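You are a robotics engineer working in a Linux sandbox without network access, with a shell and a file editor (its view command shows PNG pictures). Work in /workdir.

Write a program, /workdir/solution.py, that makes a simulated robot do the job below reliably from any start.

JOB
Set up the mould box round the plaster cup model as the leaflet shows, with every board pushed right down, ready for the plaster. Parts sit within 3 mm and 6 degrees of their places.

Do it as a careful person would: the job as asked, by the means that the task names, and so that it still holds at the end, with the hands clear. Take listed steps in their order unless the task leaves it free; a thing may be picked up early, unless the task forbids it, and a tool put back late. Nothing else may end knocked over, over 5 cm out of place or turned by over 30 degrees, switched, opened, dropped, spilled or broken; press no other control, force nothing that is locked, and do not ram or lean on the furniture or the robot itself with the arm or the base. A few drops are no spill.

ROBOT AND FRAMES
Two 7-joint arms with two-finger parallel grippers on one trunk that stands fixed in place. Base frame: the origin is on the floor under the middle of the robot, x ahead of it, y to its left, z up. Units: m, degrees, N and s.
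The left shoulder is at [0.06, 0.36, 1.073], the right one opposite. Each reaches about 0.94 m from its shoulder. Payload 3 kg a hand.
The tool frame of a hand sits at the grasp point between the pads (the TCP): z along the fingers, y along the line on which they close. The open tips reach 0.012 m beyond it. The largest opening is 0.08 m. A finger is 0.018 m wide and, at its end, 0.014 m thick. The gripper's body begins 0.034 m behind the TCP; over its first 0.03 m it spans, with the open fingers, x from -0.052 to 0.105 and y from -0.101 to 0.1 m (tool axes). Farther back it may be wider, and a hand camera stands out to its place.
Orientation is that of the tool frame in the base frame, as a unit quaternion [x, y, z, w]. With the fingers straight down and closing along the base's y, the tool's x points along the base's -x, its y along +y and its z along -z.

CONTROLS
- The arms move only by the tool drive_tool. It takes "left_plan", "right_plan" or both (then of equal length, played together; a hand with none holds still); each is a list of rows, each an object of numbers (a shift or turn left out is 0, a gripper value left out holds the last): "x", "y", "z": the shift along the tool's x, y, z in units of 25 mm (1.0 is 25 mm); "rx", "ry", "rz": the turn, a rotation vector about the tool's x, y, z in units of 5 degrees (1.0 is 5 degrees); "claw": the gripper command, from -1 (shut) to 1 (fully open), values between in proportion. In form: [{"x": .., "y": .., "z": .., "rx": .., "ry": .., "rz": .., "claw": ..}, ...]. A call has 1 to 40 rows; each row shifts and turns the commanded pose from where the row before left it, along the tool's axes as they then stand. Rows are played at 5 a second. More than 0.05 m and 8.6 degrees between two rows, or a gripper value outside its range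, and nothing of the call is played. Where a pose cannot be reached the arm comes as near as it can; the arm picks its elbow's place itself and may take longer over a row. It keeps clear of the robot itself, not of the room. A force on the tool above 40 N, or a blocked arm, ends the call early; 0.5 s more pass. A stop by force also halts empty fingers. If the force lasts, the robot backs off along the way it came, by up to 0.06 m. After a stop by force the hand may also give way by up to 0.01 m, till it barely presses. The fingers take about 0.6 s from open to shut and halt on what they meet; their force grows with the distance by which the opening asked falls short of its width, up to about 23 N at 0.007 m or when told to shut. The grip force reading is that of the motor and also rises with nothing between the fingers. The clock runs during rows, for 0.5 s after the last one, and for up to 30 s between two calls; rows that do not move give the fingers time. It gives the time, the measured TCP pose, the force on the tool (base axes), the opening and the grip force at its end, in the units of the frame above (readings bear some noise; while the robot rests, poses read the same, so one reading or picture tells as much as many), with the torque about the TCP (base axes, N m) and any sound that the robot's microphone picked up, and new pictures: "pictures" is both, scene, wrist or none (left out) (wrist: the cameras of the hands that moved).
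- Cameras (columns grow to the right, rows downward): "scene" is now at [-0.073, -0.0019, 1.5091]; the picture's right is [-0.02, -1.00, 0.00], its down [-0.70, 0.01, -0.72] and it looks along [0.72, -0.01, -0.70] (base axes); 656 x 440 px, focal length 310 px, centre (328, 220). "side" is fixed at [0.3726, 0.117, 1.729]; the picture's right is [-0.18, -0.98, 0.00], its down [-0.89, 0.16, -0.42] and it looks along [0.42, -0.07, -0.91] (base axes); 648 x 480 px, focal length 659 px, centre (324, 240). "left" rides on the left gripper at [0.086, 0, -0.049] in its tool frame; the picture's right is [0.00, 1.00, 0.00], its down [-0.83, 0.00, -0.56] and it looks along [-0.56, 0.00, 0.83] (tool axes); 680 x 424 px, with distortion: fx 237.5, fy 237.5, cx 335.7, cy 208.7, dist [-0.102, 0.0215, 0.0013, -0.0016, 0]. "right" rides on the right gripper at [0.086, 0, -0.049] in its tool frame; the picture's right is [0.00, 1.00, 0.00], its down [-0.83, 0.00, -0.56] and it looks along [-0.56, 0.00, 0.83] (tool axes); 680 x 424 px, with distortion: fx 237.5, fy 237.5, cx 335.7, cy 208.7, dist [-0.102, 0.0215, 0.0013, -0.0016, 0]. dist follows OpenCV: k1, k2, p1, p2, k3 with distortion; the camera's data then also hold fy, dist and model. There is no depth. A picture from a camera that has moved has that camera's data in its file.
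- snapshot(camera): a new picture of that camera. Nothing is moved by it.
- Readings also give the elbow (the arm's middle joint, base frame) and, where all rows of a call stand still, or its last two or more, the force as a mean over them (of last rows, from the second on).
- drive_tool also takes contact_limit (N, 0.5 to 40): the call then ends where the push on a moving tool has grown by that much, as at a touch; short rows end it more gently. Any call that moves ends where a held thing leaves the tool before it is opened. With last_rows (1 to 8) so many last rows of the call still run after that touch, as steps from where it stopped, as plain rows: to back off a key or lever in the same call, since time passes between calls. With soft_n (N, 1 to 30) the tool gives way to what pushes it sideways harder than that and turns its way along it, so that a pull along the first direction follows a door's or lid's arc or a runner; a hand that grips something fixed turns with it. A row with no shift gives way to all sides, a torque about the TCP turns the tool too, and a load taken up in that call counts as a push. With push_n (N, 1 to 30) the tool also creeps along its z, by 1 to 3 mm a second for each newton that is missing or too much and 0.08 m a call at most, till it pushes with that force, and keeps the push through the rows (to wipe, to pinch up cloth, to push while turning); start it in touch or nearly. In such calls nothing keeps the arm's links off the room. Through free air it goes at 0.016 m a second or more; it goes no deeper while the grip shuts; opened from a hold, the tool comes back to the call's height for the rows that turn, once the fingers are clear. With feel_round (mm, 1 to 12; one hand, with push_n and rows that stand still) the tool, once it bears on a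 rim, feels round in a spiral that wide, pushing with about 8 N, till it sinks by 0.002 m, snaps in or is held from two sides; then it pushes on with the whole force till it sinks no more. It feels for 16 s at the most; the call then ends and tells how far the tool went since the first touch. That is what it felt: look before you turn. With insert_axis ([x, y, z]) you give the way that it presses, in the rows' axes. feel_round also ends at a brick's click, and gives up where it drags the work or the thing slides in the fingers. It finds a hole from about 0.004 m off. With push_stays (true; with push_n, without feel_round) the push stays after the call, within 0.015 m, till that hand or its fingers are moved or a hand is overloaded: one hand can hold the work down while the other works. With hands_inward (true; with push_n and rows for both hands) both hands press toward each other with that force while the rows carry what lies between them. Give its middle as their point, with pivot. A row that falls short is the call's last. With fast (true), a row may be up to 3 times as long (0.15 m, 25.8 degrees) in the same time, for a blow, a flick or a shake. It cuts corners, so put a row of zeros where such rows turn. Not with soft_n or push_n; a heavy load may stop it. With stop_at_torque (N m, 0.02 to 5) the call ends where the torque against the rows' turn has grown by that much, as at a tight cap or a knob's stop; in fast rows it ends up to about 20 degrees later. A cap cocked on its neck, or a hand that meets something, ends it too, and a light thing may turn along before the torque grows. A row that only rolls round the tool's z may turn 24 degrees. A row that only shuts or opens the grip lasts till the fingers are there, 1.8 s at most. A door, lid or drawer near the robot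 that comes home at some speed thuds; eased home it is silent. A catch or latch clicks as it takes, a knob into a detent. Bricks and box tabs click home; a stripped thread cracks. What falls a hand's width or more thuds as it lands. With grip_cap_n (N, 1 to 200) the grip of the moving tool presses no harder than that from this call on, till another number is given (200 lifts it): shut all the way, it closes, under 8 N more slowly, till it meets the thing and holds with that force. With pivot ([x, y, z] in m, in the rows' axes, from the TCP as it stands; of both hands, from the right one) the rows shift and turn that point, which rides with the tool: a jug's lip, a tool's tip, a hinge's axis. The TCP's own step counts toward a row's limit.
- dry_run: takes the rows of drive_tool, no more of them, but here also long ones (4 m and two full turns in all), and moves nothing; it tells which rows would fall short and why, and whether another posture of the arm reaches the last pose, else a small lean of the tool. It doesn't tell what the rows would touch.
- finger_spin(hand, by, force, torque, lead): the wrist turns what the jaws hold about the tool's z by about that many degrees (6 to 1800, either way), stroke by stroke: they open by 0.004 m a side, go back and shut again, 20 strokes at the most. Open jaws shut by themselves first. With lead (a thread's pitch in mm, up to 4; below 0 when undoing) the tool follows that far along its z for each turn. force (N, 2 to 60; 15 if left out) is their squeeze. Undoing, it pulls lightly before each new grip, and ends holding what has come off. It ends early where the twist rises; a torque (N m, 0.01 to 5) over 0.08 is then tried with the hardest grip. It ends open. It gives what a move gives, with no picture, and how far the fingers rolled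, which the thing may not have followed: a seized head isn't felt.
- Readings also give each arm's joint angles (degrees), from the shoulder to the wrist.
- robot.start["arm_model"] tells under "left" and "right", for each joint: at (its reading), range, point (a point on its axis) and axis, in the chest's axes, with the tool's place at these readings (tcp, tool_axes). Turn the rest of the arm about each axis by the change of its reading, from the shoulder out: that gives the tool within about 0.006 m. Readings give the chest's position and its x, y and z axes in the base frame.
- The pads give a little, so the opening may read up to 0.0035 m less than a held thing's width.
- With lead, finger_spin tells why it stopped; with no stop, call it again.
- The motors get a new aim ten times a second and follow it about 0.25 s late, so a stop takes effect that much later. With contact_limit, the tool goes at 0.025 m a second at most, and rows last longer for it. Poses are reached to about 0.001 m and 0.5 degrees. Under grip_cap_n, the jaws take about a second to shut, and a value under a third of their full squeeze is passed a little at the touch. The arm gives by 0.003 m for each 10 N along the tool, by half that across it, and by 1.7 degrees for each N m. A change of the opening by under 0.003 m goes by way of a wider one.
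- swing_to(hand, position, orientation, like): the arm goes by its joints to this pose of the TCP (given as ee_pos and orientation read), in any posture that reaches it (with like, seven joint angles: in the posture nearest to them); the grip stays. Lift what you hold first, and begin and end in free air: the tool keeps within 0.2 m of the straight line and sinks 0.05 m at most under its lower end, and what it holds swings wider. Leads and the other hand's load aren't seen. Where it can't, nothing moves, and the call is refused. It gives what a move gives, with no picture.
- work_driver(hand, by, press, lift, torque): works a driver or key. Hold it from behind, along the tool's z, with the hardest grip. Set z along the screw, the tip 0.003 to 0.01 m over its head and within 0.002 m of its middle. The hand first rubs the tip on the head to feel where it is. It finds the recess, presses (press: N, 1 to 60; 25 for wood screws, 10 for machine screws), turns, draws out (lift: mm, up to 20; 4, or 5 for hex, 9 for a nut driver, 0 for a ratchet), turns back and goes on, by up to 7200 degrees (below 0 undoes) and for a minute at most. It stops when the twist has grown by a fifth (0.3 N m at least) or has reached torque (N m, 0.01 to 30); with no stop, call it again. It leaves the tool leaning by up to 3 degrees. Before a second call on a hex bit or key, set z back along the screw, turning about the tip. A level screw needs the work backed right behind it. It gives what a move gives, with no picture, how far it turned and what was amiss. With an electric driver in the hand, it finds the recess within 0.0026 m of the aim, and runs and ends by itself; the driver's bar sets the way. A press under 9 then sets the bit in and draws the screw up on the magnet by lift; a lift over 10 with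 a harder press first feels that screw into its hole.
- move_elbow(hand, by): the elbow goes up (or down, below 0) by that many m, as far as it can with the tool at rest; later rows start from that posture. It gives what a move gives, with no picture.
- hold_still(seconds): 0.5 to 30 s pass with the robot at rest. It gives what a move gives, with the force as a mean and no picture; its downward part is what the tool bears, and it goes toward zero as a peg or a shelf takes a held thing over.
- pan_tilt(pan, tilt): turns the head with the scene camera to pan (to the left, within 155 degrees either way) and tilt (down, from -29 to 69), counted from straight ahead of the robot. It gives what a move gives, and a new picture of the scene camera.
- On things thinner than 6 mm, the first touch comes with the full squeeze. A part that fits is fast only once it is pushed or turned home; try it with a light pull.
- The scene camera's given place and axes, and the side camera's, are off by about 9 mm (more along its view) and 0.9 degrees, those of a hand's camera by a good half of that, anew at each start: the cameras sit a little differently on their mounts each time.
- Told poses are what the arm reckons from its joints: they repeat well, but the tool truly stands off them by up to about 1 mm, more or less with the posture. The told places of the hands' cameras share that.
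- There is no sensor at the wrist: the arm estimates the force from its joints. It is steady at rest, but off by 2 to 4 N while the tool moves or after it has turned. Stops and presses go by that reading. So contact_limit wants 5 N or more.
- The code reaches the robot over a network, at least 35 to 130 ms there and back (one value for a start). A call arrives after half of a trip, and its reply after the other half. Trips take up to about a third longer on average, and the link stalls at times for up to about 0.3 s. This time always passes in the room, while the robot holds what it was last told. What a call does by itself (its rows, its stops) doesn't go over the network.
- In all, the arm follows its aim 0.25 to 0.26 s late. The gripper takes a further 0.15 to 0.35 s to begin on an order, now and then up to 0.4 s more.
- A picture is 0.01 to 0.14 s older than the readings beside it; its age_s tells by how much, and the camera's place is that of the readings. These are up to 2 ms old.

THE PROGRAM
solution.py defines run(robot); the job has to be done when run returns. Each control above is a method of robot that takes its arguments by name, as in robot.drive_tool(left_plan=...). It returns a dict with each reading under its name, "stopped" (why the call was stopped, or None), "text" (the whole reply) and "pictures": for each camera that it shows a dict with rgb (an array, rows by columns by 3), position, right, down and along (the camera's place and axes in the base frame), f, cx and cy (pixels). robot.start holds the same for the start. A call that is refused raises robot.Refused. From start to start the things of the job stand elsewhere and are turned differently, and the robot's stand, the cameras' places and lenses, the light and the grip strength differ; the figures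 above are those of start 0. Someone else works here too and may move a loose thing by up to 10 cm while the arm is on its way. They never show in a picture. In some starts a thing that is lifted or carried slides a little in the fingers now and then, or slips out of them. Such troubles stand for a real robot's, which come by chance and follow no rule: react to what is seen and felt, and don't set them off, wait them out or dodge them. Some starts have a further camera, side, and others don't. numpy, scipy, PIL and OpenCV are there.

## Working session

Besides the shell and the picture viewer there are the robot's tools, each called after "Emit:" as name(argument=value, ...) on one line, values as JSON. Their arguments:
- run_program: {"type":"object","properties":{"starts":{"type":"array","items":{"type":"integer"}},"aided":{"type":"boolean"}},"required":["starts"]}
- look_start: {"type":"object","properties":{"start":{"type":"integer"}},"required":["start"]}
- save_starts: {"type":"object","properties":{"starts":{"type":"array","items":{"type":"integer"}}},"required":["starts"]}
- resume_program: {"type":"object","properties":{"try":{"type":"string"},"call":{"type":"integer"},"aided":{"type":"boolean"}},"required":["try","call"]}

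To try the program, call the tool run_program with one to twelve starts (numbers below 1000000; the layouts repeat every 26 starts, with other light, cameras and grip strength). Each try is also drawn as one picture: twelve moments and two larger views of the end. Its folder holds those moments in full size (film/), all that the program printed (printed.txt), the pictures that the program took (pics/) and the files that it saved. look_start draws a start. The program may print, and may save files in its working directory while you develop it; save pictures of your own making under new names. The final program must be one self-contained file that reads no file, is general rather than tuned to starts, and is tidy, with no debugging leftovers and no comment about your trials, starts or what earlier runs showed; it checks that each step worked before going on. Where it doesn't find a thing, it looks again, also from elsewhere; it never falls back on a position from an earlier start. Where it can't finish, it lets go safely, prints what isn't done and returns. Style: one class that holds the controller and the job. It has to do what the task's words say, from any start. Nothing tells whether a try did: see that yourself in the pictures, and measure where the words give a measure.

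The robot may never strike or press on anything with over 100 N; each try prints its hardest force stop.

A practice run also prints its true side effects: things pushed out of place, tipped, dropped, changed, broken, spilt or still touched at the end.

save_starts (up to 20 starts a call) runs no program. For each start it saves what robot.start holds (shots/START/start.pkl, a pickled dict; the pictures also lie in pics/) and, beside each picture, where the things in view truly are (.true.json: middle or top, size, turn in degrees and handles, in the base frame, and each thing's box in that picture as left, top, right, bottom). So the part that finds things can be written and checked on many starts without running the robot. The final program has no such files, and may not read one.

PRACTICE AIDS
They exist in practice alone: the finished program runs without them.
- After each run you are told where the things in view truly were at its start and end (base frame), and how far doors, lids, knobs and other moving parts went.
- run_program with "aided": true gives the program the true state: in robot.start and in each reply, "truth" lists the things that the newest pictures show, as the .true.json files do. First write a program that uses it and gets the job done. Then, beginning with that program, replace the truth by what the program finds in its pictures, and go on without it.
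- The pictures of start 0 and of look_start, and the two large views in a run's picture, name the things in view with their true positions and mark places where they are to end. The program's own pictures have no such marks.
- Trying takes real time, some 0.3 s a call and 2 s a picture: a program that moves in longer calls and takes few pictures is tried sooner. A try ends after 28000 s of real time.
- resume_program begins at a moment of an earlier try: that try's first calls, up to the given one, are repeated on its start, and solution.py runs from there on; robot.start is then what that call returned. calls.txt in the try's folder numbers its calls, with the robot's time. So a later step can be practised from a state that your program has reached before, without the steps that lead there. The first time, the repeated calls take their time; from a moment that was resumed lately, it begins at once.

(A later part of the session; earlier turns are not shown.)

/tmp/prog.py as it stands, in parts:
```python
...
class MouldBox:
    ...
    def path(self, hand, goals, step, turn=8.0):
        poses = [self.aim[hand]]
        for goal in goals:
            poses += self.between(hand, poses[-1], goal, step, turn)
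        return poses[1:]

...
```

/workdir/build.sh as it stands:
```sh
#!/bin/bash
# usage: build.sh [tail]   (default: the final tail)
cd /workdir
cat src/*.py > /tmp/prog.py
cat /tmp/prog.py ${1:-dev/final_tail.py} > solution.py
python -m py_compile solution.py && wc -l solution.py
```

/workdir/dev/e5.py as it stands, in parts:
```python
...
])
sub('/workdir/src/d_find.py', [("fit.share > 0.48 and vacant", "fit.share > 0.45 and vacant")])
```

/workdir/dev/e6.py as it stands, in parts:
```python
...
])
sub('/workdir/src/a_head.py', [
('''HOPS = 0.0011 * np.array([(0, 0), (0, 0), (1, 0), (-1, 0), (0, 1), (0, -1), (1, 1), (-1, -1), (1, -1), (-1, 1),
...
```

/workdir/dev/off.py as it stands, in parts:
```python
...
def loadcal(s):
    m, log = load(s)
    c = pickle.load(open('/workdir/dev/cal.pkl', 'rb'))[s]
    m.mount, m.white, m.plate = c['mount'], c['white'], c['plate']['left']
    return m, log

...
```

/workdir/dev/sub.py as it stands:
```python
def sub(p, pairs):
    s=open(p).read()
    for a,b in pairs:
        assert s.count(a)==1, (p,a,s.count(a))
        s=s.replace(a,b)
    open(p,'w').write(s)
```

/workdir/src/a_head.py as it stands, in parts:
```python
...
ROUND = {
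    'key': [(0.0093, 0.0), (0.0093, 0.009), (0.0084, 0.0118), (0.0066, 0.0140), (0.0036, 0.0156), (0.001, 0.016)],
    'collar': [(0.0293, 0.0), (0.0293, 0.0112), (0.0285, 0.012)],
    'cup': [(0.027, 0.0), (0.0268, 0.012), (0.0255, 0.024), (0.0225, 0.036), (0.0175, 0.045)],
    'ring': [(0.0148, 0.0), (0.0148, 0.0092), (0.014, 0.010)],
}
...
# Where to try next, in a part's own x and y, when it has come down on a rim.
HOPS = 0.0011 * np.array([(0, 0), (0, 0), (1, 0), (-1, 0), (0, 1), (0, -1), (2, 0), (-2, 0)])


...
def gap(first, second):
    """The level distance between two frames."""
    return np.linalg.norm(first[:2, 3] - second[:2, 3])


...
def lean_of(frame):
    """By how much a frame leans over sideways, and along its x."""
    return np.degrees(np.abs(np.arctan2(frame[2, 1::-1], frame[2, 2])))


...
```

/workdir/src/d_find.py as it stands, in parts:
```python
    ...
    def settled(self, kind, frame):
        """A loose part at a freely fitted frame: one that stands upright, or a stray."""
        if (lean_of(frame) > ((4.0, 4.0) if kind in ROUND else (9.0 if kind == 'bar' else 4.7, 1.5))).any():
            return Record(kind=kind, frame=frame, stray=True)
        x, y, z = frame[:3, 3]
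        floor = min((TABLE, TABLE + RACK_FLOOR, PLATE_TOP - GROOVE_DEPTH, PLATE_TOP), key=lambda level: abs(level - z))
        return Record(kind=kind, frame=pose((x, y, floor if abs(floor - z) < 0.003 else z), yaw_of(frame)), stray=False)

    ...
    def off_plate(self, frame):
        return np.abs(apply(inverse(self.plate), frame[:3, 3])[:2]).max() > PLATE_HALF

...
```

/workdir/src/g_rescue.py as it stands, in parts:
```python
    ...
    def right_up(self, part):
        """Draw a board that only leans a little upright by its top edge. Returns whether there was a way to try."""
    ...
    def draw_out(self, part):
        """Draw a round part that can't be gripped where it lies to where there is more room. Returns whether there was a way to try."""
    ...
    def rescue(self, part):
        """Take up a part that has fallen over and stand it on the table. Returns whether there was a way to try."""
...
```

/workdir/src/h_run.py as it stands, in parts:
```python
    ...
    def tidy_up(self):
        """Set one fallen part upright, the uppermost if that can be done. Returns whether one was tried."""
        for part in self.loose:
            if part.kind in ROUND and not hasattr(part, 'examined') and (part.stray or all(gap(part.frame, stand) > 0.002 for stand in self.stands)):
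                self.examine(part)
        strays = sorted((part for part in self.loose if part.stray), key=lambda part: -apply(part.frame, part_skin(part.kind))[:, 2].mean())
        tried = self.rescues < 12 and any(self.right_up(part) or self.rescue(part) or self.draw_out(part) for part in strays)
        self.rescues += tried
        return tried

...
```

```bash
cd /workdir && cat src/f_job.py
```

```text
    # ------------------------------------------------------------------ getting ready

    def note(self, *words):
        pass

    def take_over(self, hand):
        """Make room for this hand by parking the other."""
        if hand != self.active:
            self.park(OTHER[hand])
            self.active = hand

    def view_from(self, hand, frame):
        """A picture from this pose, or from the nearest that is clear of the trunk and the other hand."""
        frame = shifted(frame, (max(0.0, self.home[hand][0, 3] - frame[0, 3]), 0.0, 0.0))
        while gap(frame, self.home[OTHER[hand]]) < HANDS_APART:
            frame = shifted(frame, (0.0, 0.01 * np.sign(self.shoulder[hand][1]), 0.0))
        self.go(hand, self.within_reach(hand, frame), rest=2)
        return self.look(hand)

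    def rise(self, hand):
        self.take_over(hand)
        if self.wound(hand):
            self.park(hand)
        here = self.aim[hand]
        self.go(hand, self.within_reach(hand, raised(here, max(0.0, HIGH - here[2, 3])), 0.005))
        if self.opening(hand) < OPEN - 0.005:
            self.set_fingers(hand, OPEN)

    def find_plate(self):
        """Find the plate roughly with the head's camera, looking about if need be."""
        self.plate = self.spot_plate(self.make_view('scene', self.robot.start['pictures']['scene']))
        for pan in (0, 35, -35, 70, -70):
            if self.plate is not None:
                break
            for hand in HANDS:
                self.park(hand)
            self.plate = self.spot_plate(self.make_view('scene', self.call('pan_tilt', pan=pan, tilt=45)['pictures']['scene']))
        return self.plate is not None

    def set_up_camera(self, hand):
        """Calibrate a hand's camera on the plate."""
        side, rough = np.sign(self.shoulder[hand][1]), self.plate
        for attempt in range(4):
            self.rise(hand)
            self.plate, self.mount[hand] = rough, self.told_mount[hand]
            x, y, _ = rough[:3, 3]
            views = [self.view_from(hand, hand_pose((x - 0.08 - 0.04 * attempt, y, HIGH - 0.02), -10 * side))]
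            self.white[hand] = self.measure_white(views[0], (x, y))
            self.plate = self.search_plate(views[0], rough, 0.14, np.arange(-45, 45, 3), (0.0, -0.018, 0.018))
            x, y, _ = self.plate[:3, 3]
            ahead = self.azimuth(hand, (x, y)) + 20 * side
            for z, yaw, tilt in ((0.88, 60, 0), (0.88, -60, 0), (0.87, 0, 18), (0.89, 0, -14)):
                views.append(self.view_from(hand, hand_pose((x, y, z), ahead + yaw, tilt)))
            good = self.calibrate(views)
            self.note('calibrated', hand, good, self.plate[:3, 3], yaw_of(self.plate))
            if good:
                return True
        return False

    def get_ready(self):
        """Set up both hand cameras, take stock, and turn the plate's frame to face the leaflet."""
        if not self.find_plate():
            raise Stuck('the casting plate was not found')
        for hand in HANDS[::-1]:
            if not self.set_up_camera(hand):
                raise Stuck(f'the {hand} hand cannot see the plate clearly')
        self.middle = self.plate[:3, 3]
        self.table_map = self.grid(self.middle, MAP_HALF, MAP_CELL, TABLE)
        self.note_surroundings(self.survey())
        ahead = np.degrees(np.arctan2(self.middle[1], self.middle[0])) if self.leaflet is None else yaw_of(self.leaflet)
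        self.plate = self.plate @ pose(yaw=90.0 * round((ahead - yaw_of(self.plate)) / 90.0))

    def survey(self):
        """Look over the table from above, with either hand, until every part that is still wanted has been found.

        Returns the views.
        """
        views = []
        for hand, scale, yaw in ((self.active, 1.0, 0), (OTHER[self.active], 0.8, -30), (OTHER[self.active], 1.5, 40)):
            self.rise(hand)
            side = np.sign(self.shoulder[hand][1])
            for x, y in ((-0.10, 0.17), (-0.27, 0.08), (-0.27, -0.10), (-0.10, -0.19), (-0.02, 0.0)):
                spot = self.middle + (scale * x, scale * y * side, 0.0)
                views.append(self.view_from(hand, hand_pose((*spot[:2], HIGH - 0.01), side * yaw, -8)))
            self.check_boards(views[-5:])
            if self.leaflet is None:
                self.leaflet = self.find_leaflet(views[-5:])
            self.take_stock(views)
            self.note('survey', dict(self.missing()), self.plate[:2, 3], [(part.kind, part.frame[:3, 3], part.frame[2, :3]) for part in self.loose if part.stray])
            if not self.missing():
                break
        return views

    def check_boards(self, views):
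        """Follow the plate, and reopen the step of any board that no longer stands in its seat and isn't held by others."""
        standing = [step for step in self.steps if step.done and step.kind in BOARD]
        if not self.follow_plate(views[-1]):
            for step in standing:
                step.done = False
            self.follow_plate(views[-1])
            for step in standing:
                step.done = True
        for step in standing:
            if step.kind == standing[-1].kind and not any(self.in_place(view, step) for view in views[::-1]):
                step.done = step.checked = False

    # ------------------------------------------------------------------ handling

    def travel(self, hand, goal, opening=None):
        """Go to a pose by the lowest way that keeps the hand and its load clear of everything."""
        self.take_over(hand)
        start, cloud = self.aim[hand], self.obstacles()
        bodies = [(np.eye(4), finger_boxes(max(self.opening(hand), opening or 0.0)) + body_boxes())]
        if self.load is not None:
            bodies.append((inverse(self.load.grip), part_boxes(self.load.kind)))
        for height in np.arange(max(start[2, 3], goal[2, 3]), HIGH + 0.1, 0.015):
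            up, over = (raised(end, height - end[2, 3]) for end in (start, goal))
            path = [self.within_reach(hand, frame, 0.004) for frame in [up] + self.between(hand, up, over, 0.035)]
            if all(min(self.clearance(frame @ offset, boxes, cloud), lowest(frame @ offset, boxes) - TABLE) > 0.014
                   for frame in path for offset, boxes in bodies):
                break
        return self.go(hand, path[0], *path, path[-1], goal, opening=opening, rest=2, step=0.036)

    def grasp(self, hand, kind, goal):
        """Go straight down round a thing and shut the fingers. Returns whether they hold its width."""
        self.settle(hand, raised(goal, self.aim[hand][2, 3] - goal[2, 3]), tries=1)
        stopped = self.move(hand, goal, step=0.02, contact_limit=8.0)
        if not stopped:
            self.settle(hand, goal, tries=1)
            self.set_fingers(hand, 0.0)
        self.note('grasp', kind, bool(stopped), self.miss(hand, goal)[0], self.opening(hand))
        return not stopped and self.holds(hand, kind)

    def holds(self, hand, kind):
        return -0.0045 < self.opening(hand) - HOLD[kind][0] < 0.0015

    def let_go(self, hand, opening, way=(0.0, 0.0, 0.0)):
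        """Open the fingers, draw them back along this way in the tool's axes, and lift the hand."""
        self.set_fingers(hand, opening)
        self.load, self.aim[hand] = None, self.tool(hand)
        back = self.aim[hand] @ pose(-0.03 * np.array(way))
        self.go(hand, back, self.within_reach(hand, raised(back, HOVER), 0.003), step=0.02, rest=2)

    def slide_plate(self, slide):
        """Draw the plate over the table."""
        before = self.plate
        kind, plan = self.plan_slide(slide)
        self.note('slide', kind, slide, plan and (plan.hand, float(plan.cost)))
        if plan is None:
            return
        hand = plan.hand
        self.travel(hand, raised(plan.pick, HOVER + 0.02), self.wide(kind))
        if not self.follow_plate(self.look(hand)) or gap(self.plate, before) > 0.006:
            self.survey()
            return
        goal = shifted(plan.pick, self.plate[:3, 3] - before[:3, 3])
        if self.grasp(hand, kind, goal):
            self.move(hand, shifted(goal, slide), step=0.012, rest=2)
            self.note('slid', self.force(hand))
            self.plate = shifted(self.plate, (self.tool(hand)[:3, 3] - goal[:3, 3]) * (1, 1, 0))
        self.let_go(hand, self.wide(kind))
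        if not self.follow_plate(self.look(hand)):
            self.survey()

    def viewpoints(self, plan, part, turn):
        """Poses of the hand from which to look at a part before it is gripped, as they follow from its latest frame."""
        if part.kind in ROUND:
            for height in (OVER_ALL - TABLE, HOVER):
                yield raised(part.frame @ turn @ plan.grip, height)
            return
        over = turn @ shifted(plan.grip, (min(0.0, -0.009 - plan.grip[0, 3]), 0.0, HOVER))
        beside = [self.within_reach(plan.hand, part.frame @ shifted(over, (0.0, side, 0.03)), 0.01) for side in (-0.05, 0.05)]
        _, frame = self.best_pose(plan.hand, beside, self.wide(part.kind), self.obstacles())
        if frame is not None:
            yield frame
        yield part.frame @ over

    def pick(self, plan, part):
        """Take up a part. Returns whether it is in the hand."""
        hand, kind, views = plan.hand, part.kind, []
        turn = inverse(part.frame) @ plan.pick @ inverse(plan.grip)
        self.stands = [stand for stand in self.stands if gap(stand, part.frame) > 0.004]
        for goal in self.viewpoints(plan, part, turn):
            if not self.travel(hand, self.within_reach(hand, goal, 0.004), self.wide(kind)):
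                self.refused.append((hand, plan.pick))
                return False
            views = views * (kind in BOARD) + [self.look(hand)]
            found = self.locate(views, part)
            self.note('hover', kind, None if found is None else found[:3, 3] - part.frame[:3, 3])
            if found is None and (kind in ROUND or len(views) > 1):
                return False
            part.frame = part.frame if found is None else found
        frame = part.frame @ turn
        if found is None:
            return False
        if kind in BOARD:
            self.go(hand, self.within_reach(hand, raised(frame @ plan.grip, 0.04), 0.003), step=0.025)
        if not self.grasp(hand, kind, frame @ plan.grip):
            self.let_go(hand, self.wide(kind))
            return False
        held = between_pads(inverse(self.tool(hand)) @ frame)
        self.loose = [other for other in self.loose if other is not part]
        self.load = Record(kind=kind, hand=hand, grip=inverse(held), source=self.tool(hand) @ held, view=self.look(hand))
        self.load.mark, self.load.share = self.fit_held(self.load.view, held)
        self.note('taken', self.load.mark[:3, 3] - held[:3, 3], self.load.share)
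        return not self.move(hand, raised(self.aim[hand], 0.03), step=0.012)

    def unslipped(self, view, step):
        """Whether the load sits in the fingers as it did when it was taken; if not, its new grip is noted."""
        load = self.load
        if not self.holds(load.hand, load.kind):
            self.note('LOST', self.opening(load.hand))
            return False
        if load.kind in BOARD and self.unchanged(view) > 0.68:
            return True
        frame, share = self.fit_held(view, load.mark, SLIDES)
        if load.kind in BOARD and share < 0.7:
            swung = self.fit_held(view, load.mark, SWINGS)
            frame, share = swung if swung[1] > 0.7 else (frame, share)
        points = [(side * BOARD_HALF * (load.kind in BOARD), 0.0, 0.0) for side in (-1, 1)]
        slip = min(np.abs(apply(before @ frame, points) - points)[:, ::2].max() for before in (inverse(load.mark), load.grip))
        self.note('held', float(slip), float(share), self.opening(load.hand))
        leeway = 1.0 + 0.3 * step.slips
        if slip < leeway * 0.0027 and share * leeway ** 2 > 0.4 * load.share:
            return True
        step.slips += 1
        if load.kind in BOARD and share > 0.7:
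            load.grip = inverse(between_pads(frame))
        return False

    def set_down(self, frame):
        """Stand the load at this frame, on the table or in its slot of the rack, and let go of it."""
        load, hand = self.load, self.load.hand
        if self.opening(hand) > 0.004:
            self.travel(hand, self.within_reach(hand, raised(frame @ load.grip, 0.04), 0.003))
            for aside in (0.0, 0.0015, -0.0015, 0.003, -0.003):
                goal = frame @ pose((0.0, aside, 0.0)) @ load.grip
                self.go(hand, raised(goal, 0.03), step=0.008, rest=2)
                self.settle(hand, raised(goal, 0.03))
                self.move(hand, raised(goal, -0.008), step=0.003, contact_limit=7.0)
                self.note('set down', self.miss(hand, goal)[0])
                if frame[2, 3] < TABLE + 0.002 or self.miss(hand, goal)[0][2] > -0.01 or not self.holds(hand, load.kind):
                    break
        self.let_go(hand, self.wide(load.kind))

    def place_pose(self, step):
        """How the load is to be turned in its seat for the easiest pose of the hand, or None if there is none."""
        load, seat = self.load, self.plate @ step.seat
        turns = [pose(yaw=yaw) for yaw in ((0.0, 180.0) if load.kind in BOARD else np.arange(0.0, 360.0, 15.0))]
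        _, frame = self.best_pose(load.hand, [seat @ turn @ load.grip for turn in turns], self.wide(load.kind), self.obstacles())
        return None if frame is None else inverse(seat) @ frame @ inverse(load.grip)

    def sight(self, step):
        """Look at the load and at the plate under it. Returns whether both are as they should be."""
        load = self.load
        view, before = self.look(load.hand), self.plate
        if not self.unslipped(view, step):
            return False
        seen = self.follow_plate(view, [(view.tool @ inverse(load.grip), part_boxes(load.kind))])
        self.note('plate', seen, self.plate[:3, 3] - before[:3, 3], float(yaw_of(self.plate) - yaw_of(before)))
        return seen

    def put(self, plan, step):
        """Carry the load to its seat and lower it in. Returns whether it is past every rim."""
        load, hand, gates = self.load, plan.hand, GATES[step.kind]
        step.misses = 0
        turn = inverse(self.plate @ step.seat) @ plan.place @ inverse(plan.grip)

        def goal(height):
            return raised(self.plate @ step.seat @ turn @ pose((*HOPS[step.misses], 0.0)) @ load.grip, height)

        for _ in range(3):
            before = self.plate
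            over = goal(max(gates[0][0] + 0.014, OVER_ALL - 0.04 - (self.plate @ step.seat)[2, 3]))
            if not self.travel(hand, self.within_reach(hand, over, 0.004)) or not self.sight(step):
                return False
            if gap(self.plate, before) < 0.005:
                break
            turn = self.place_pose(step)
            if turn is None:
                return False
        foot = inverse(load.grip)[:3, 3]
        self.go(hand, goal(gates[0][0]), step=0.02, rest=2)
        for start, end in gates:
            while True:
                if not self.sight(step):
                    return False
                self.move(hand, goal(start))
                self.settle(hand, goal(start), foot)
                before = self.miss(hand, goal(start), foot)
                stopped = self.move(hand, goal(end), step=0.003, rest=2, contact_limit=10.0)
                short = -self.miss(hand, goal(max(end, 0.0)))[0][2]
                self.note('PUSH', step.misses, bool(stopped), float(short), end, 'before', *before, 'after', self.miss(hand, goal(0.0), foot)[0][:2], self.force(hand))
                if not self.holds(hand, load.kind):
                    return False
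                if short < (0.0016 if end > 0.0 else 0.0022):
                    break
                self.move(hand, goal(start), step=0.004, rest=2)
                step.misses += 1
                if step.misses == len(HOPS):
                    return False
        if end > 0.0:
            stopped = self.move(hand, goal(-0.003), step=0.004, contact_limit=12.0)
            self.note('down', bool(stopped), float(-self.miss(hand, goal(0.0))[0][2]), self.force(hand))
        return True

    def touch(self, hand, frame, spare, force):
        """Bring the shut fingertips down on something that stands up to spare over this pose, till they push that hard."""
        self.travel(hand, self.within_reach(hand, raised(frame, max(0.02, spare + 0.015)), 0.003), 0.0)
        self.go(hand, raised(frame, spare + 0.006), step=0.02)
        self.move(hand, raised(frame, -0.014), step=0.003, contact_limit=force)
        self.aim[hand] = self.tool(hand)

    def lift_off(self, hand):
        self.move(hand, raised(self.aim[hand], 0.008), step=0.004, rest=0)
        self.go(hand, self.within_reach(hand, raised(self.aim[hand], 0.025), 0.003), step=0.02)

    def press(self, step, along):
        """Push a board down with the shut fingertips near this place along it. Returns how high its top still stands."""
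        hand, frame = self.plan_press(step.kind, self.plate @ step.seat, along, step)
        if hand is None:
            return np.inf
        self.touch(hand, frame, step.proud, 30.0)
        step.proud = max(0.0, -self.miss(hand, frame)[0][2])
        self.note('pressed', step.kind, along, float(step.proud), self.force(hand))
        self.lift_off(hand)
        return step.proud

    def press_home(self, step):
        """Press a board in the middle, and at its ends too if it stands proud. Returns whether it is right down."""
        for _ in range(3):
            if self.press(step, 0.0) < 0.0016:
                return True
            self.press(step, -0.045)
            self.press(step, 0.045)
        return self.press(step, 0.0) < 0.002
```

```bash
cd /workdir && cat src/g_rescue.py; cat dev/round_tail.py; cat dev/final_tail.py
```

```text
    # ------------------------------------------------------------------ parts that have fallen over

    def examine(self, part):
        """Look at a round part from close by and from several sides, and note how it lies."""
        kind, cloud, views = part.kind, self.obstacles(), []
        skin = apply(part.frame, part_skin(kind))
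        top = np.r_[skin[:, :2].mean(0), skin[:, 2].max()]
        hand = min(HANDS, key=lambda hand: np.linalg.norm(top - self.shoulder[hand]))
        for turn in (-75.0, 0.0, 75.0):
            over = hand_pose(top, self.azimuth(hand, top) + 0.5 * TURN_MIDDLE[hand] + turn)
            frames = (self.within_reach(hand, raised(over, height), 0.01) for height in np.arange(0.045, 0.2, 0.015))
            frame = next((frame for frame in frames if self.clear_path([frame], OPEN, cloud, skin, 0.009)), None)
            if frame is not None and self.travel(hand, frame, OPEN):
                views.append(self.look(hand))
        guesses = [part.frame] + self.ways_to_rest(kind, part.frame, part)
        fits = [self.fit_stray(views, kind, guess, part) for guess in guesses] if len(views) > 1 else []
        best = max(fits, key=lambda fit: fit.share * fit.count * (kind not in DISCS or fit.frame[2, 2] > -0.1), default=None)
        self.note('EXAMINED', kind, len(views), best and (float(best.share), best.count, apply(best.frame, part_skin(kind).mean(0)), best.frame[:3, 2]))
        if best is not None and best.share > 0.6:
            vars(part).update(vars(self.settled(kind, best.frame)))
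        part.examined = True
        self.stands += [part.frame] * (not part.stray)

    def right_up(self, part):
        """Draw a board that only leans a little upright by its top edge. Returns whether there was a way to try."""
        if part.kind not in BOARD or (lean_of(part.frame) > (19.0, 2.5)).any():
            return False
        top, foot = (0.0, 0.0, BOARD[part.kind][0]), np.array([0.0, -np.sign(part.frame[2, 1]) * BOARD_THICK / 2, 0.0])
        upright = pose(apply(part.frame, foot), yaw_of(part.frame)) @ pose(-foot)
        draw = (apply(upright, top) - apply(part.frame, top)) * (1, 1, 0)
        hand, frame = self.plan_press(part.kind, shifted(upright, -draw), 0.0, part)
        if hand is None or self.was_refused(hand, frame) or self.clearance(frame, finger_boxes(0.0), self.obstacles(part)) < 0.002:
            return False
        self.note('RIGHT UP', part.kind, lean_of(part.frame), draw)
        self.drag(hand, frame, draw)
        return True

    def draw_out(self, part):
        """Draw a round part that can't be gripped where it lies to where there is more room. Returns whether there was a way to try."""
        if part.kind not in ROUND:
            return False
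        skin, cloud = apply(part.frame, part_skin(part.kind)), self.obstacles(part)
        beside = KDTree(cloud[cloud[:, 2] > skin[:, 2].min() + 0.003])
        draw = max((0.03 * heading(yaw) for yaw in range(0, 360, 15)),
                   key=lambda draw: sum(beside.query(skin + share * draw)[0].min() / share for share in (0.2, 0.5, 1.0)))
        top = np.r_[skin[:, :2].mean(0), skin[:, 2].max()] + 0.2 * draw * (part.kind in DISCS)
        frames = [pose(top, yaw) @ tip_pose(tilt) for yaw, tilt in product(range(0, 360, 20), (0, 15, -20))]
        passed = np.vstack([cloud - share * draw for share in (0.0, 0.5, 1.0)])
        cost, frame, hand = min(((*self.best_pose(hand, frames, 0.0, passed), hand) for hand in HANDS), key=lambda choice: choice[0])
        self.note('DRAW OUT', part.kind, draw, cost)
        if frame is not None:
            self.drag(hand, frame, draw)
        return frame is not None

    def drag(self, hand, frame, draw):
        """Rest the shut fingertips on a part at this pose, and draw it along."""
        self.refused.append((hand, frame))
        self.touch(hand, frame, 0.0, 7.0)
        pressing = raised(self.aim[hand], -0.002)
        self.note('touched', self.miss(hand, frame)[0], self.force(hand))
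        self.move(hand, pressing, shifted(pressing, draw), step=0.003, rest=2)
        self.note('drawn', self.force(hand))
        self.lift_off(hand)

    def inspect(self, plan, part):
        """Look at a fallen part from close by and bring its frame up to date. Returns whether it lies as was thought."""
        hand, views = plan.hand, []
        over = raised(part.frame @ plan.grip @ pose(-0.04 * way_in(part.kind, plan.grip)), 0.03)
        beside = [raised(over, 0.04) @ pose((0.0, side, 0.0)) for side in (-0.05, 0.05)]
        for frame in (self.best_pose(hand, beside, plan.opening, self.obstacles())[1], over):
            if frame is not None:
                if not self.travel(hand, frame, plan.opening):
                    return False
                views.append(self.look(hand))
        fit = self.fit_stray(views, part.kind, part.frame, part)
        self.note('inspected', fit.share, fit.count, fit.numbers, apart(part.kind, part.frame, fit.frame))
        if fit.share < 0.55 or apart(part.kind, part.frame, fit.frame) > 0.008:
            return False
        middle = part_skin(part.kind).mean(0)
        part.frame = fit.frame if part.kind in BOARD else shifted(part.frame, apply(fit.frame, middle) - apply(part.frame, middle))
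        return True

    def rescue(self, part):
        """Take up a part that has fallen over and stand it on the table. Returns whether there was a way to try."""
        for hand in HANDS:
            self.park(hand)
        plan = self.plan_rescue(part)
        self.note('RESCUE', part.kind, plan and (plan.hand, float(plan.cost), plan.opening, plan.grip[:3, 3], (part.frame @ plan.grip)[:3, 2]))
        if plan is None:
            return False
        hand, way = plan.hand, way_in(part.kind, plan.grip)
        self.refused.append((hand, part.frame @ plan.grip))
        if not self.inspect(plan, part):
            return True
        pick = part.frame @ plan.grip
        self.go(hand, pick @ pose(-0.04 * way), step=0.02, rest=2)
        self.settle(hand, pick @ pose(-0.04 * way))
        self.move(hand, pick, step=0.004, rest=2, contact_limit=7.0)
        self.note('approached', *self.miss(hand, pick))
        if np.linalg.norm(self.miss(hand, pick)[0]) < 0.004:
            self.set_fingers(hand, 0.0)
            self.note('shut', self.opening(hand), self.force(hand))
        if self.carries(plan):
            out = raised(self.aim[hand] @ pose(-0.02 * way), 0.006)
            self.move(hand, out, self.within_reach(hand, raised(out, 0.04), 0.004), step=0.008, contact_limit=12.0)
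            self.note('lifted', self.opening(hand), self.force(hand))
        self.loose = [other for other in self.loose if other is not part]
        self.load = plan
        if not self.stand_up():
            hand = self.load.hand
            if self.carries(self.load):
                self.travel(hand, self.within_reach(hand, raised(pick, 0.12), 0.004))
                self.move(hand, self.within_reach(hand, pick, 0.004), step=0.005, contact_limit=7.0)
            self.let_go(hand, plan.opening, way)
        return True

    def carries(self, load):
        return abs(self.opening(load.hand) - load.width) < 0.005

    def stand_up(self):
        """Stand the rescued load on the table, if need be by way of the other hand. Returns whether that is done."""
        for _ in range(6):
            load = self.load
            onward = self.carries(load) and self.plan_onward(load, self.obstacles())
            self.note('onward', onward and (onward.stand is None, onward.frame[:3, 3]))
            if not onward or not self.travel(load.hand, self.within_reach(load.hand, onward.frame @ load.grip, 0.003)):
                return False
            if self.carries(load) and self.hangs_true():
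                if onward.stand is not None:
                    self.set_down(onward.stand)
                    return True
                self.hand_over(onward.grip)
        return False

    def hangs_true(self):
        """See how a rescued board hangs in the fingers, and note it. Returns whether that is about as was thought."""
        load = self.load
        if load.kind in ROUND:
            return True
        view, before = self.look(load.hand), inverse(load.grip)
        held, share = self.fit_held(view, before, SLIDES + SWINGS)
        self.note('hangs', self.opening(load.hand), float(share), apart(load.kind, before, held))
        if share > 0.68:
            load.grip = inverse(held)
        return apart(load.kind, before, inverse(load.grip)) < 0.008

    def hand_over(self, grip):
        """Let the other hand take the load with this grip, and draw back the hand that is then empty."""
        load = self.load
        giver, taker = load.hand, OTHER[load.hand]
        start = self.tool(giver) @ inverse(load.grip)
        if self.go(taker, *(start @ grip @ pose((0.0, 0.0, -back)) for back in (0.12, 0.06)), opening=SWAP_OPENING, rest=2):
            fit = self.fit_stray([self.look(hand) for hand in HANDS], load.kind, start)
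            self.note('offered', fit.share, fit.count, fit.numbers)
            take = (fit.frame if fit.share > 0.6 else start) @ grip
            self.go(taker, take @ pose((0.0, 0.0, -0.04)), step=0.02)
            self.move(taker, take, step=0.005, rest=2, contact_limit=7.0)
            self.note('at the board', *self.miss(taker, take))
            if np.linalg.norm(self.miss(taker, take)[0]) < 0.006:
                self.set_fingers(taker, 0.0)
        second = Record(kind=load.kind, hand=taker, grip=grip, width=BOARD_THICK, opening=self.wide(load.kind))
        self.load, empty = (second, load) if self.holds(taker, load.kind) else (load, second)
        self.note('handed over', self.load is second, self.opening(taker), self.force(taker))
        self.active = self.load.hand
        self.set_fingers(empty.hand, max(empty.opening, SWAP_OPENING))
        back = self.aim[empty.hand] @ pose(-0.03 * way_in(empty.kind, empty.grip))
        self.go(empty.hand, back, step=0.01)
        self.go(empty.hand, back @ pose((0.0, 0.0, -0.1)), self.home[empty.hand])


import copy, pickle, time, traceback
np.set_printoptions(precision=4, suppress=True, linewidth=200)


class Logged(MouldBox):
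    def __init__(self, robot):
        self.log, self.lines, self.count = [], [], 0
        super().__init__(robot)

    def state(self):
        load = self.load and Record(**{k: v for k, v in vars(self.load).items() if k != 'view'})
        return copy.deepcopy({k: v for k, v in dict(vars(self), load=load).items() if k not in ('robot', 'log', 'lines', 'reading', 'clutter', 'table_map', 'backdrop', 'random', 'rng')})

    def call(self, control, **arguments):
        self.count += 1
        reply = super().call(control, **arguments)
        heard = [line for line in reply['text'].split('\n') if 'sound' in line or 'hear' in line]
        if reply.get('stopped') or heard:
            self.note('  !', control, (reply.get('stopped') or '')[:80], *heard, self.tool(self.active or 'left')[:3, 3], self.reading[(self.active or 'left') + '_joint angles'])
        return reply

    def look(self, camera):
        view = super().look(camera)
        kept = copy.copy(view)
        kept.colours = {}
        self.log.append(dict(view=kept, call=self.count, state=self.state(), clutter=self.clutter, truth=self.reading.get('truth'), elbow=self.reading[camera + '_elbow'], joints=self.reading[camera + '_joint angles']))
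        self.lines.append('      [view %d call %d]' % (len(self.log) - 1, self.count))
        return view

    def note(self, *words):
        self.lines.append('%4d %6.1f ' % (self.count, self.reading['time']) + ' '.join('%.4f' % w if isinstance(w, float) else str(w) for w in words).replace('array', ''))


def logged_run(job, start):
    try:
        job.run()
    except Exception:
        print(traceback.format_exc()[-700:])
    pickle.dump(dict(start=dict(start), log=job.log, end=job.state(), backdrop=job.backdrop), open('log.pkl', 'wb'))
    open('notes.txt', 'w').write('\n'.join(job.lines) + '\n')


def run(robot):
    logged_run(Logged(robot), robot.start)


class Dropper(Logged):
    """Practice only: opens the fingers once, early in the carry of one part."""
    armed = False
    victim = None

    def move(self, hand, *goals, **options):
        if self.armed and self.load is not None and len(goals) > 3:
            self.armed = False
            path = []
            for goal in goals:
                path += self.between(hand, path[-1] if path else self.aim[hand], goal, 0.036, 8.0)
            k = int(min(self.rng.integers(1, 9), len(path) - 3))
            rows = self.rows(self.aim[hand], path)[:k + 3]
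            rows[k]['claw'] = float(2 * (HOLD[self.load.kind][0] + 0.004) / OPEN - 1)
            self.call('drive_tool', **{hand + '_plan': rows})
            self.set_fingers(hand, OPEN)
            self.set_fingers(hand, 0.0)
            self.aim[hand] = self.tool(hand)
            self.note('DROPPED', self.load.kind, k, len(path), self.aim[hand][:3, 3])
            return 'dropped'
        return super().move(hand, *goals, **options)

    def put(self, plan, step):
        if self.victim is None:
            self.rng = np.random.default_rng(int(self.robot.start['pictures']['left']['rgb'].sum()))
            self.victim = int(self.rng.choice([4, 6, 7, 8, 9, 10, 11], p=[.1, .1, .15, .15, .17, .17, .16]))
        if self.victim >= 0 and step is self.steps[self.victim]:
            self.armed, self.victim = True, -1
        return super().put(plan, step)

    def survey(self):
        views = super().survey()
        self.fruitless = (getattr(self, 'fruitless', 0) + 1) * bool(self.missing())
        if self.fruitless == 2:
            raise Stuck('gave up the search early')
        return views


def run(robot):
    logged_run(Dropper(robot), robot.start)


class RoundDropper(Dropper):
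    """Practice only: drops the round parts, and stops before the boards."""

    def put(self, plan, step):
        if self.victim is None:
            self.rng = np.random.default_rng(int(self.robot.start['pictures']['left']['rgb'].sum()))
            self.victim = {int(self.rng.integers(0, 2)), int(self.rng.integers(2, 4)), 4, 5, 6}
        number = next(n for n, each in enumerate(self.steps) if each is step)
        if number in self.victim:
            self.armed = True
            self.victim.discard(number)
        return Logged.put(self, plan, step)

    def attempt(self, step):
        if step.kind in BOARD:
            raise Stuck('enough')
        return super().attempt(step)


def run(robot):
    logged_run(RoundDropper(robot), robot.start)


def run(robot):
    MouldBox(robot).run()
```

```bash
cd /workdir && cp -r src /tmp/src_ctx3 && cat > /tmp/ed1.py <<'EOF'
import sys
sys.path.insert(0, '/workdir/dev')
from sub import sub
sub('/workdir/src/d_find.py', [
("""        \"\"\"A loose part at a freely fitted frame: one that stands upright, or a stray.\"\"\"
        if (lean_of(frame) > ((4.0, 4.0) if kind in ROUND else (9.0 if kind == 'bar' else 4.7, 1.5))).any():
""", """        \"\"\"A loose part at a freely fitted frame: one that stands upright and can be taken as usual, or a stray.\"\"\"
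        leans = (lean_of(frame) > ((4.0, 4.0) if kind in ROUND else (9.0 if kind == 'bar' else 4.7, 1.5))).any()
        if leans or kind in ROUND and not self.off_plate(frame):
"""),
])
sub('/workdir/src/g_rescue.py', [
("""            vars(part).update(vars(self.settled(kind, best.frame)))
        part.examined = True
        self.stands += [part.frame] * (not part.stray)
""", """            vars(part).update(vars(self.settled(kind, best.frame)))
            self.stands += [part.frame] * (not part.stray)
"""),
])
sub('/workdir/src/h_run.py', [
("""            if part.kind in ROUND and not hasattr(part, 'examined') and (part.stray or all(gap(part.frame, stand) > 0.002 for stand in self.stands)):
""", """            if part.kind in ROUND and (part.stray or all(gap(part.frame, stand) > 0.002 for stand in self.stands)):
"""),
("""        tried = self.rescues < 12 and any(self.right_up(part) or self.rescue(part) or self.draw_out(part) for part in strays)
""", """        tried = self.rescues < 12 and any(way(part) for way, part in product((self.right_up, self.rescue, self.draw_out), strays))
"""),
])
sub('/workdir/src/a_head.py', [
("""HOPS = 0.0011 * np.array([(0, 0), (0, 0), (1, 0), (-1, 0), (0, 1), (0, -1), (2, 0), (-2, 0)])
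""", """HOPS = 0.0011 * np.array([(0, 0), (0, 0), (1, 0), (-1, 0), (0, 1), (0, -1), (1, 1), (-1, -1), (1, -1), (-1, 1), (2, 0), (-2, 0)])
"""),
])
EOF
python3 /tmp/ed1.py && ./build.sh dev/round_tail.py && cd dev && timeout 500 python3 sim.py 10 116 2>&1 | tail -5
```

```text
2217 solution.py
    pixels = self.project(view, points)
  File "/tmp/prog.py", line 667, in project
    k1, k2, p1, p2, k3 = view.dist
                         ^^^^^^^^^
AttributeError: 'types.SimpleNamespace' object has no attribute 'dist'
```

```bash
cd /workdir/dev && cat sim.py | head -80; cat t61.py; cat nt.sh
```

```text
# a stand-in robot for catching plain coding errors: ideal moves, ideal vision
from off import *
import copy, random
class Fake:
    class Refused(Exception): pass
    def __init__(s,start):
        s.start=start; s.T={h:rigid(start[h+'_ee_pos'],Rotation.from_quat(start[h+'_orientation']).as_matrix()) for h in HANDS}; s.o={h:.08 for h in HANDS}; s.t=0; s.width=0; s.n=0
    def reply(s,stopped=None):
        r=dict(time=s.t,stopped=stopped,text='')
        for h in HANDS:
            r[h+'_ee_pos']=s.T[h][:3,3].copy(); r[h+'_orientation']=Rotation.from_matrix(s.T[h][:3,:3]).as_quat(); r[h+'_opening']=s.o[h]; r[h+'_ft_force']=[0,0,0]; r[h+'_elbow']=np.array([.06,.36 if h=='left' else -.36,1.39]); r[h+'_joint angles']=[0]*7
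        return r
    def dry_run(s,**k): return dict(stopped=None,text='every row is in reach')
    def drive_tool(s,left_plan=None,right_plan=None,**k):
        s.n+=1
        for h,plan in (('left',left_plan),('right',right_plan)):
            assert plan is None or 1<=len(plan)<=40
            for row in plan or []:
                sh=np.array([row.get(a,0) for a in 'xyz'])*.025; rv=np.radians(5*np.array([row.get('r'+a,0) for a in 'xyz']))
                assert np.linalg.norm(sh)<=.05 and np.degrees(np.linalg.norm(rv))<=8.6,(sh,rv)
                s.T[h]=s.T[h]@nudge(np.r_[sh,rv]); s.t+=.2
                if 'claw' in row: s.o[h]=max((row['claw']+1)*.04,s.width if len(plan)==1 else 0)
        return s.reply()
class Ideal(MouldBox):
    quiet=False
    def note(s,*w):
        if not s.quiet: print('%6.1f'%s.robot.t,*['%.4f'%x if isinstance(x,float) else x for x in w])
    def look(s,h): return Record(tool=s.tool(h),camera=h)
    def locate(s,views,part): return part.frame
    def fit_held(s,view,start,*a): return (start@pose((.004,0,0)) if random.random()<.05 else start),1.0
    def unchanged(s,v): return 0.0
    def follow_plate(s,*a): return True
    def in_place(s,*a): return True
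    def get_ready(s): pass
    def survey(s):
        s.rise(s.active); s.note('survey')
        for st in s.steps:
            if not st.done and st.source is not None and not any(gap(p.frame,st.source)<.01 for p in s.loose): s.loose.append(Record(kind=st.kind,frame=st.source,stray=False))
    def grasp(s,hand,kind,goal):
        s.robot.width=HOLD[kind][0]; r=super().grasp(hand,kind,goal); s.robot.width=0; return r
    def move(s,hand,*goals,**o):
        if o.get('contact_limit')==10.0 and random.random()<.2: goals=(raised(goals[-1],.008),)
        return super().move(hand,*goals,**o)
def make(run,start,i=None):
    L=Log(run,start); i=i or next(i for i,e in enumerate(L.log) if e['state']['loose'])
    m,_=L.at(i); r=Fake(L.start); j=Ideal(r)
    for k in ('mount','white','plate','leaflet','clutter','loose','middle'): setattr(j,k,getattr(m,k))
    for p in j.loose: p.stray=False
    return j
if __name__=='__main__':
    random.seed(1); j=make(sys.argv[1],sys.argv[2]); t=time.time(); j.run(); print(j.robot.t,j.robot.n,time.time()-t)
from sim import *
class R(Ideal):
    def fit_stray(s,views,kind,guess,but=None): return Record(frame=guess,share=.9,count=200,numbers=np.zeros(6))
    def set_fingers(s,hand,opening):
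        s.robot.width=s.next_width or 0; super().set_fingers(hand,opening); s.robot.width=0
    def plan_rescue(s,part):
        p=super().plan_rescue(part); s.next_width=p and p.width
        return p
for st,i in ((200,119),(200,142),(171,34),(166,99),(164,69)):
    L=Log(19,st); m,_=L.at(i); j=R(Fake(L.start))
    for k,v in vars(m).items():
        if k not in ('robot','reading','aim','load','refused'): setattr(j,k,copy.copy(v))
    for p in j.loose: vars(p).pop('examined',0)
    j.note=lambda *w: print('  ',*w); j.next_width=0
    print('=====',st,i); j.tidy_up()
#!/bin/bash
# usage: nt.sh run start [from-pattern] : the notes without the chatter
f=$(printf "/workdir/runs/%03d_start%s/notes.txt" $1 $2)
awk -v p="${3:-DROPPED}" '/\[view/{v=$2;next} $0~p{on=1} on{print "v" v, $0}' $f | grep -v " spot \| racked \| in place \| plate True\| held \| taken \[\| hover .* \[\| verified True\|force on the tool changed\|free fit" | sed 's/np.float64//g; s/  */ /g; s/\([0-9]\.[0-9][0-9][0-9]\)[0-9]*/\1/g' | cut -c1-${4:-260}
```

```bash
cd /workdir/dev && sed -i 's/    for p in j.loose: p.stray=False/    for p in j.loose: p.stray=False\n    j.stands=[p.frame for p in j.loose]; j.examine=lambda p: None/' sim.py && timeout 500 python3 sim.py 10 116 2>&1 | tail -3; cd .. && ./build.sh dev/round_tail.py
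```

```text
 317.2 pressed bar 0.0000 0.0000 [0 0 0]
 318.4 verified True
321.7999999999903 280 3.5810980796813965
2217 solution.py
```

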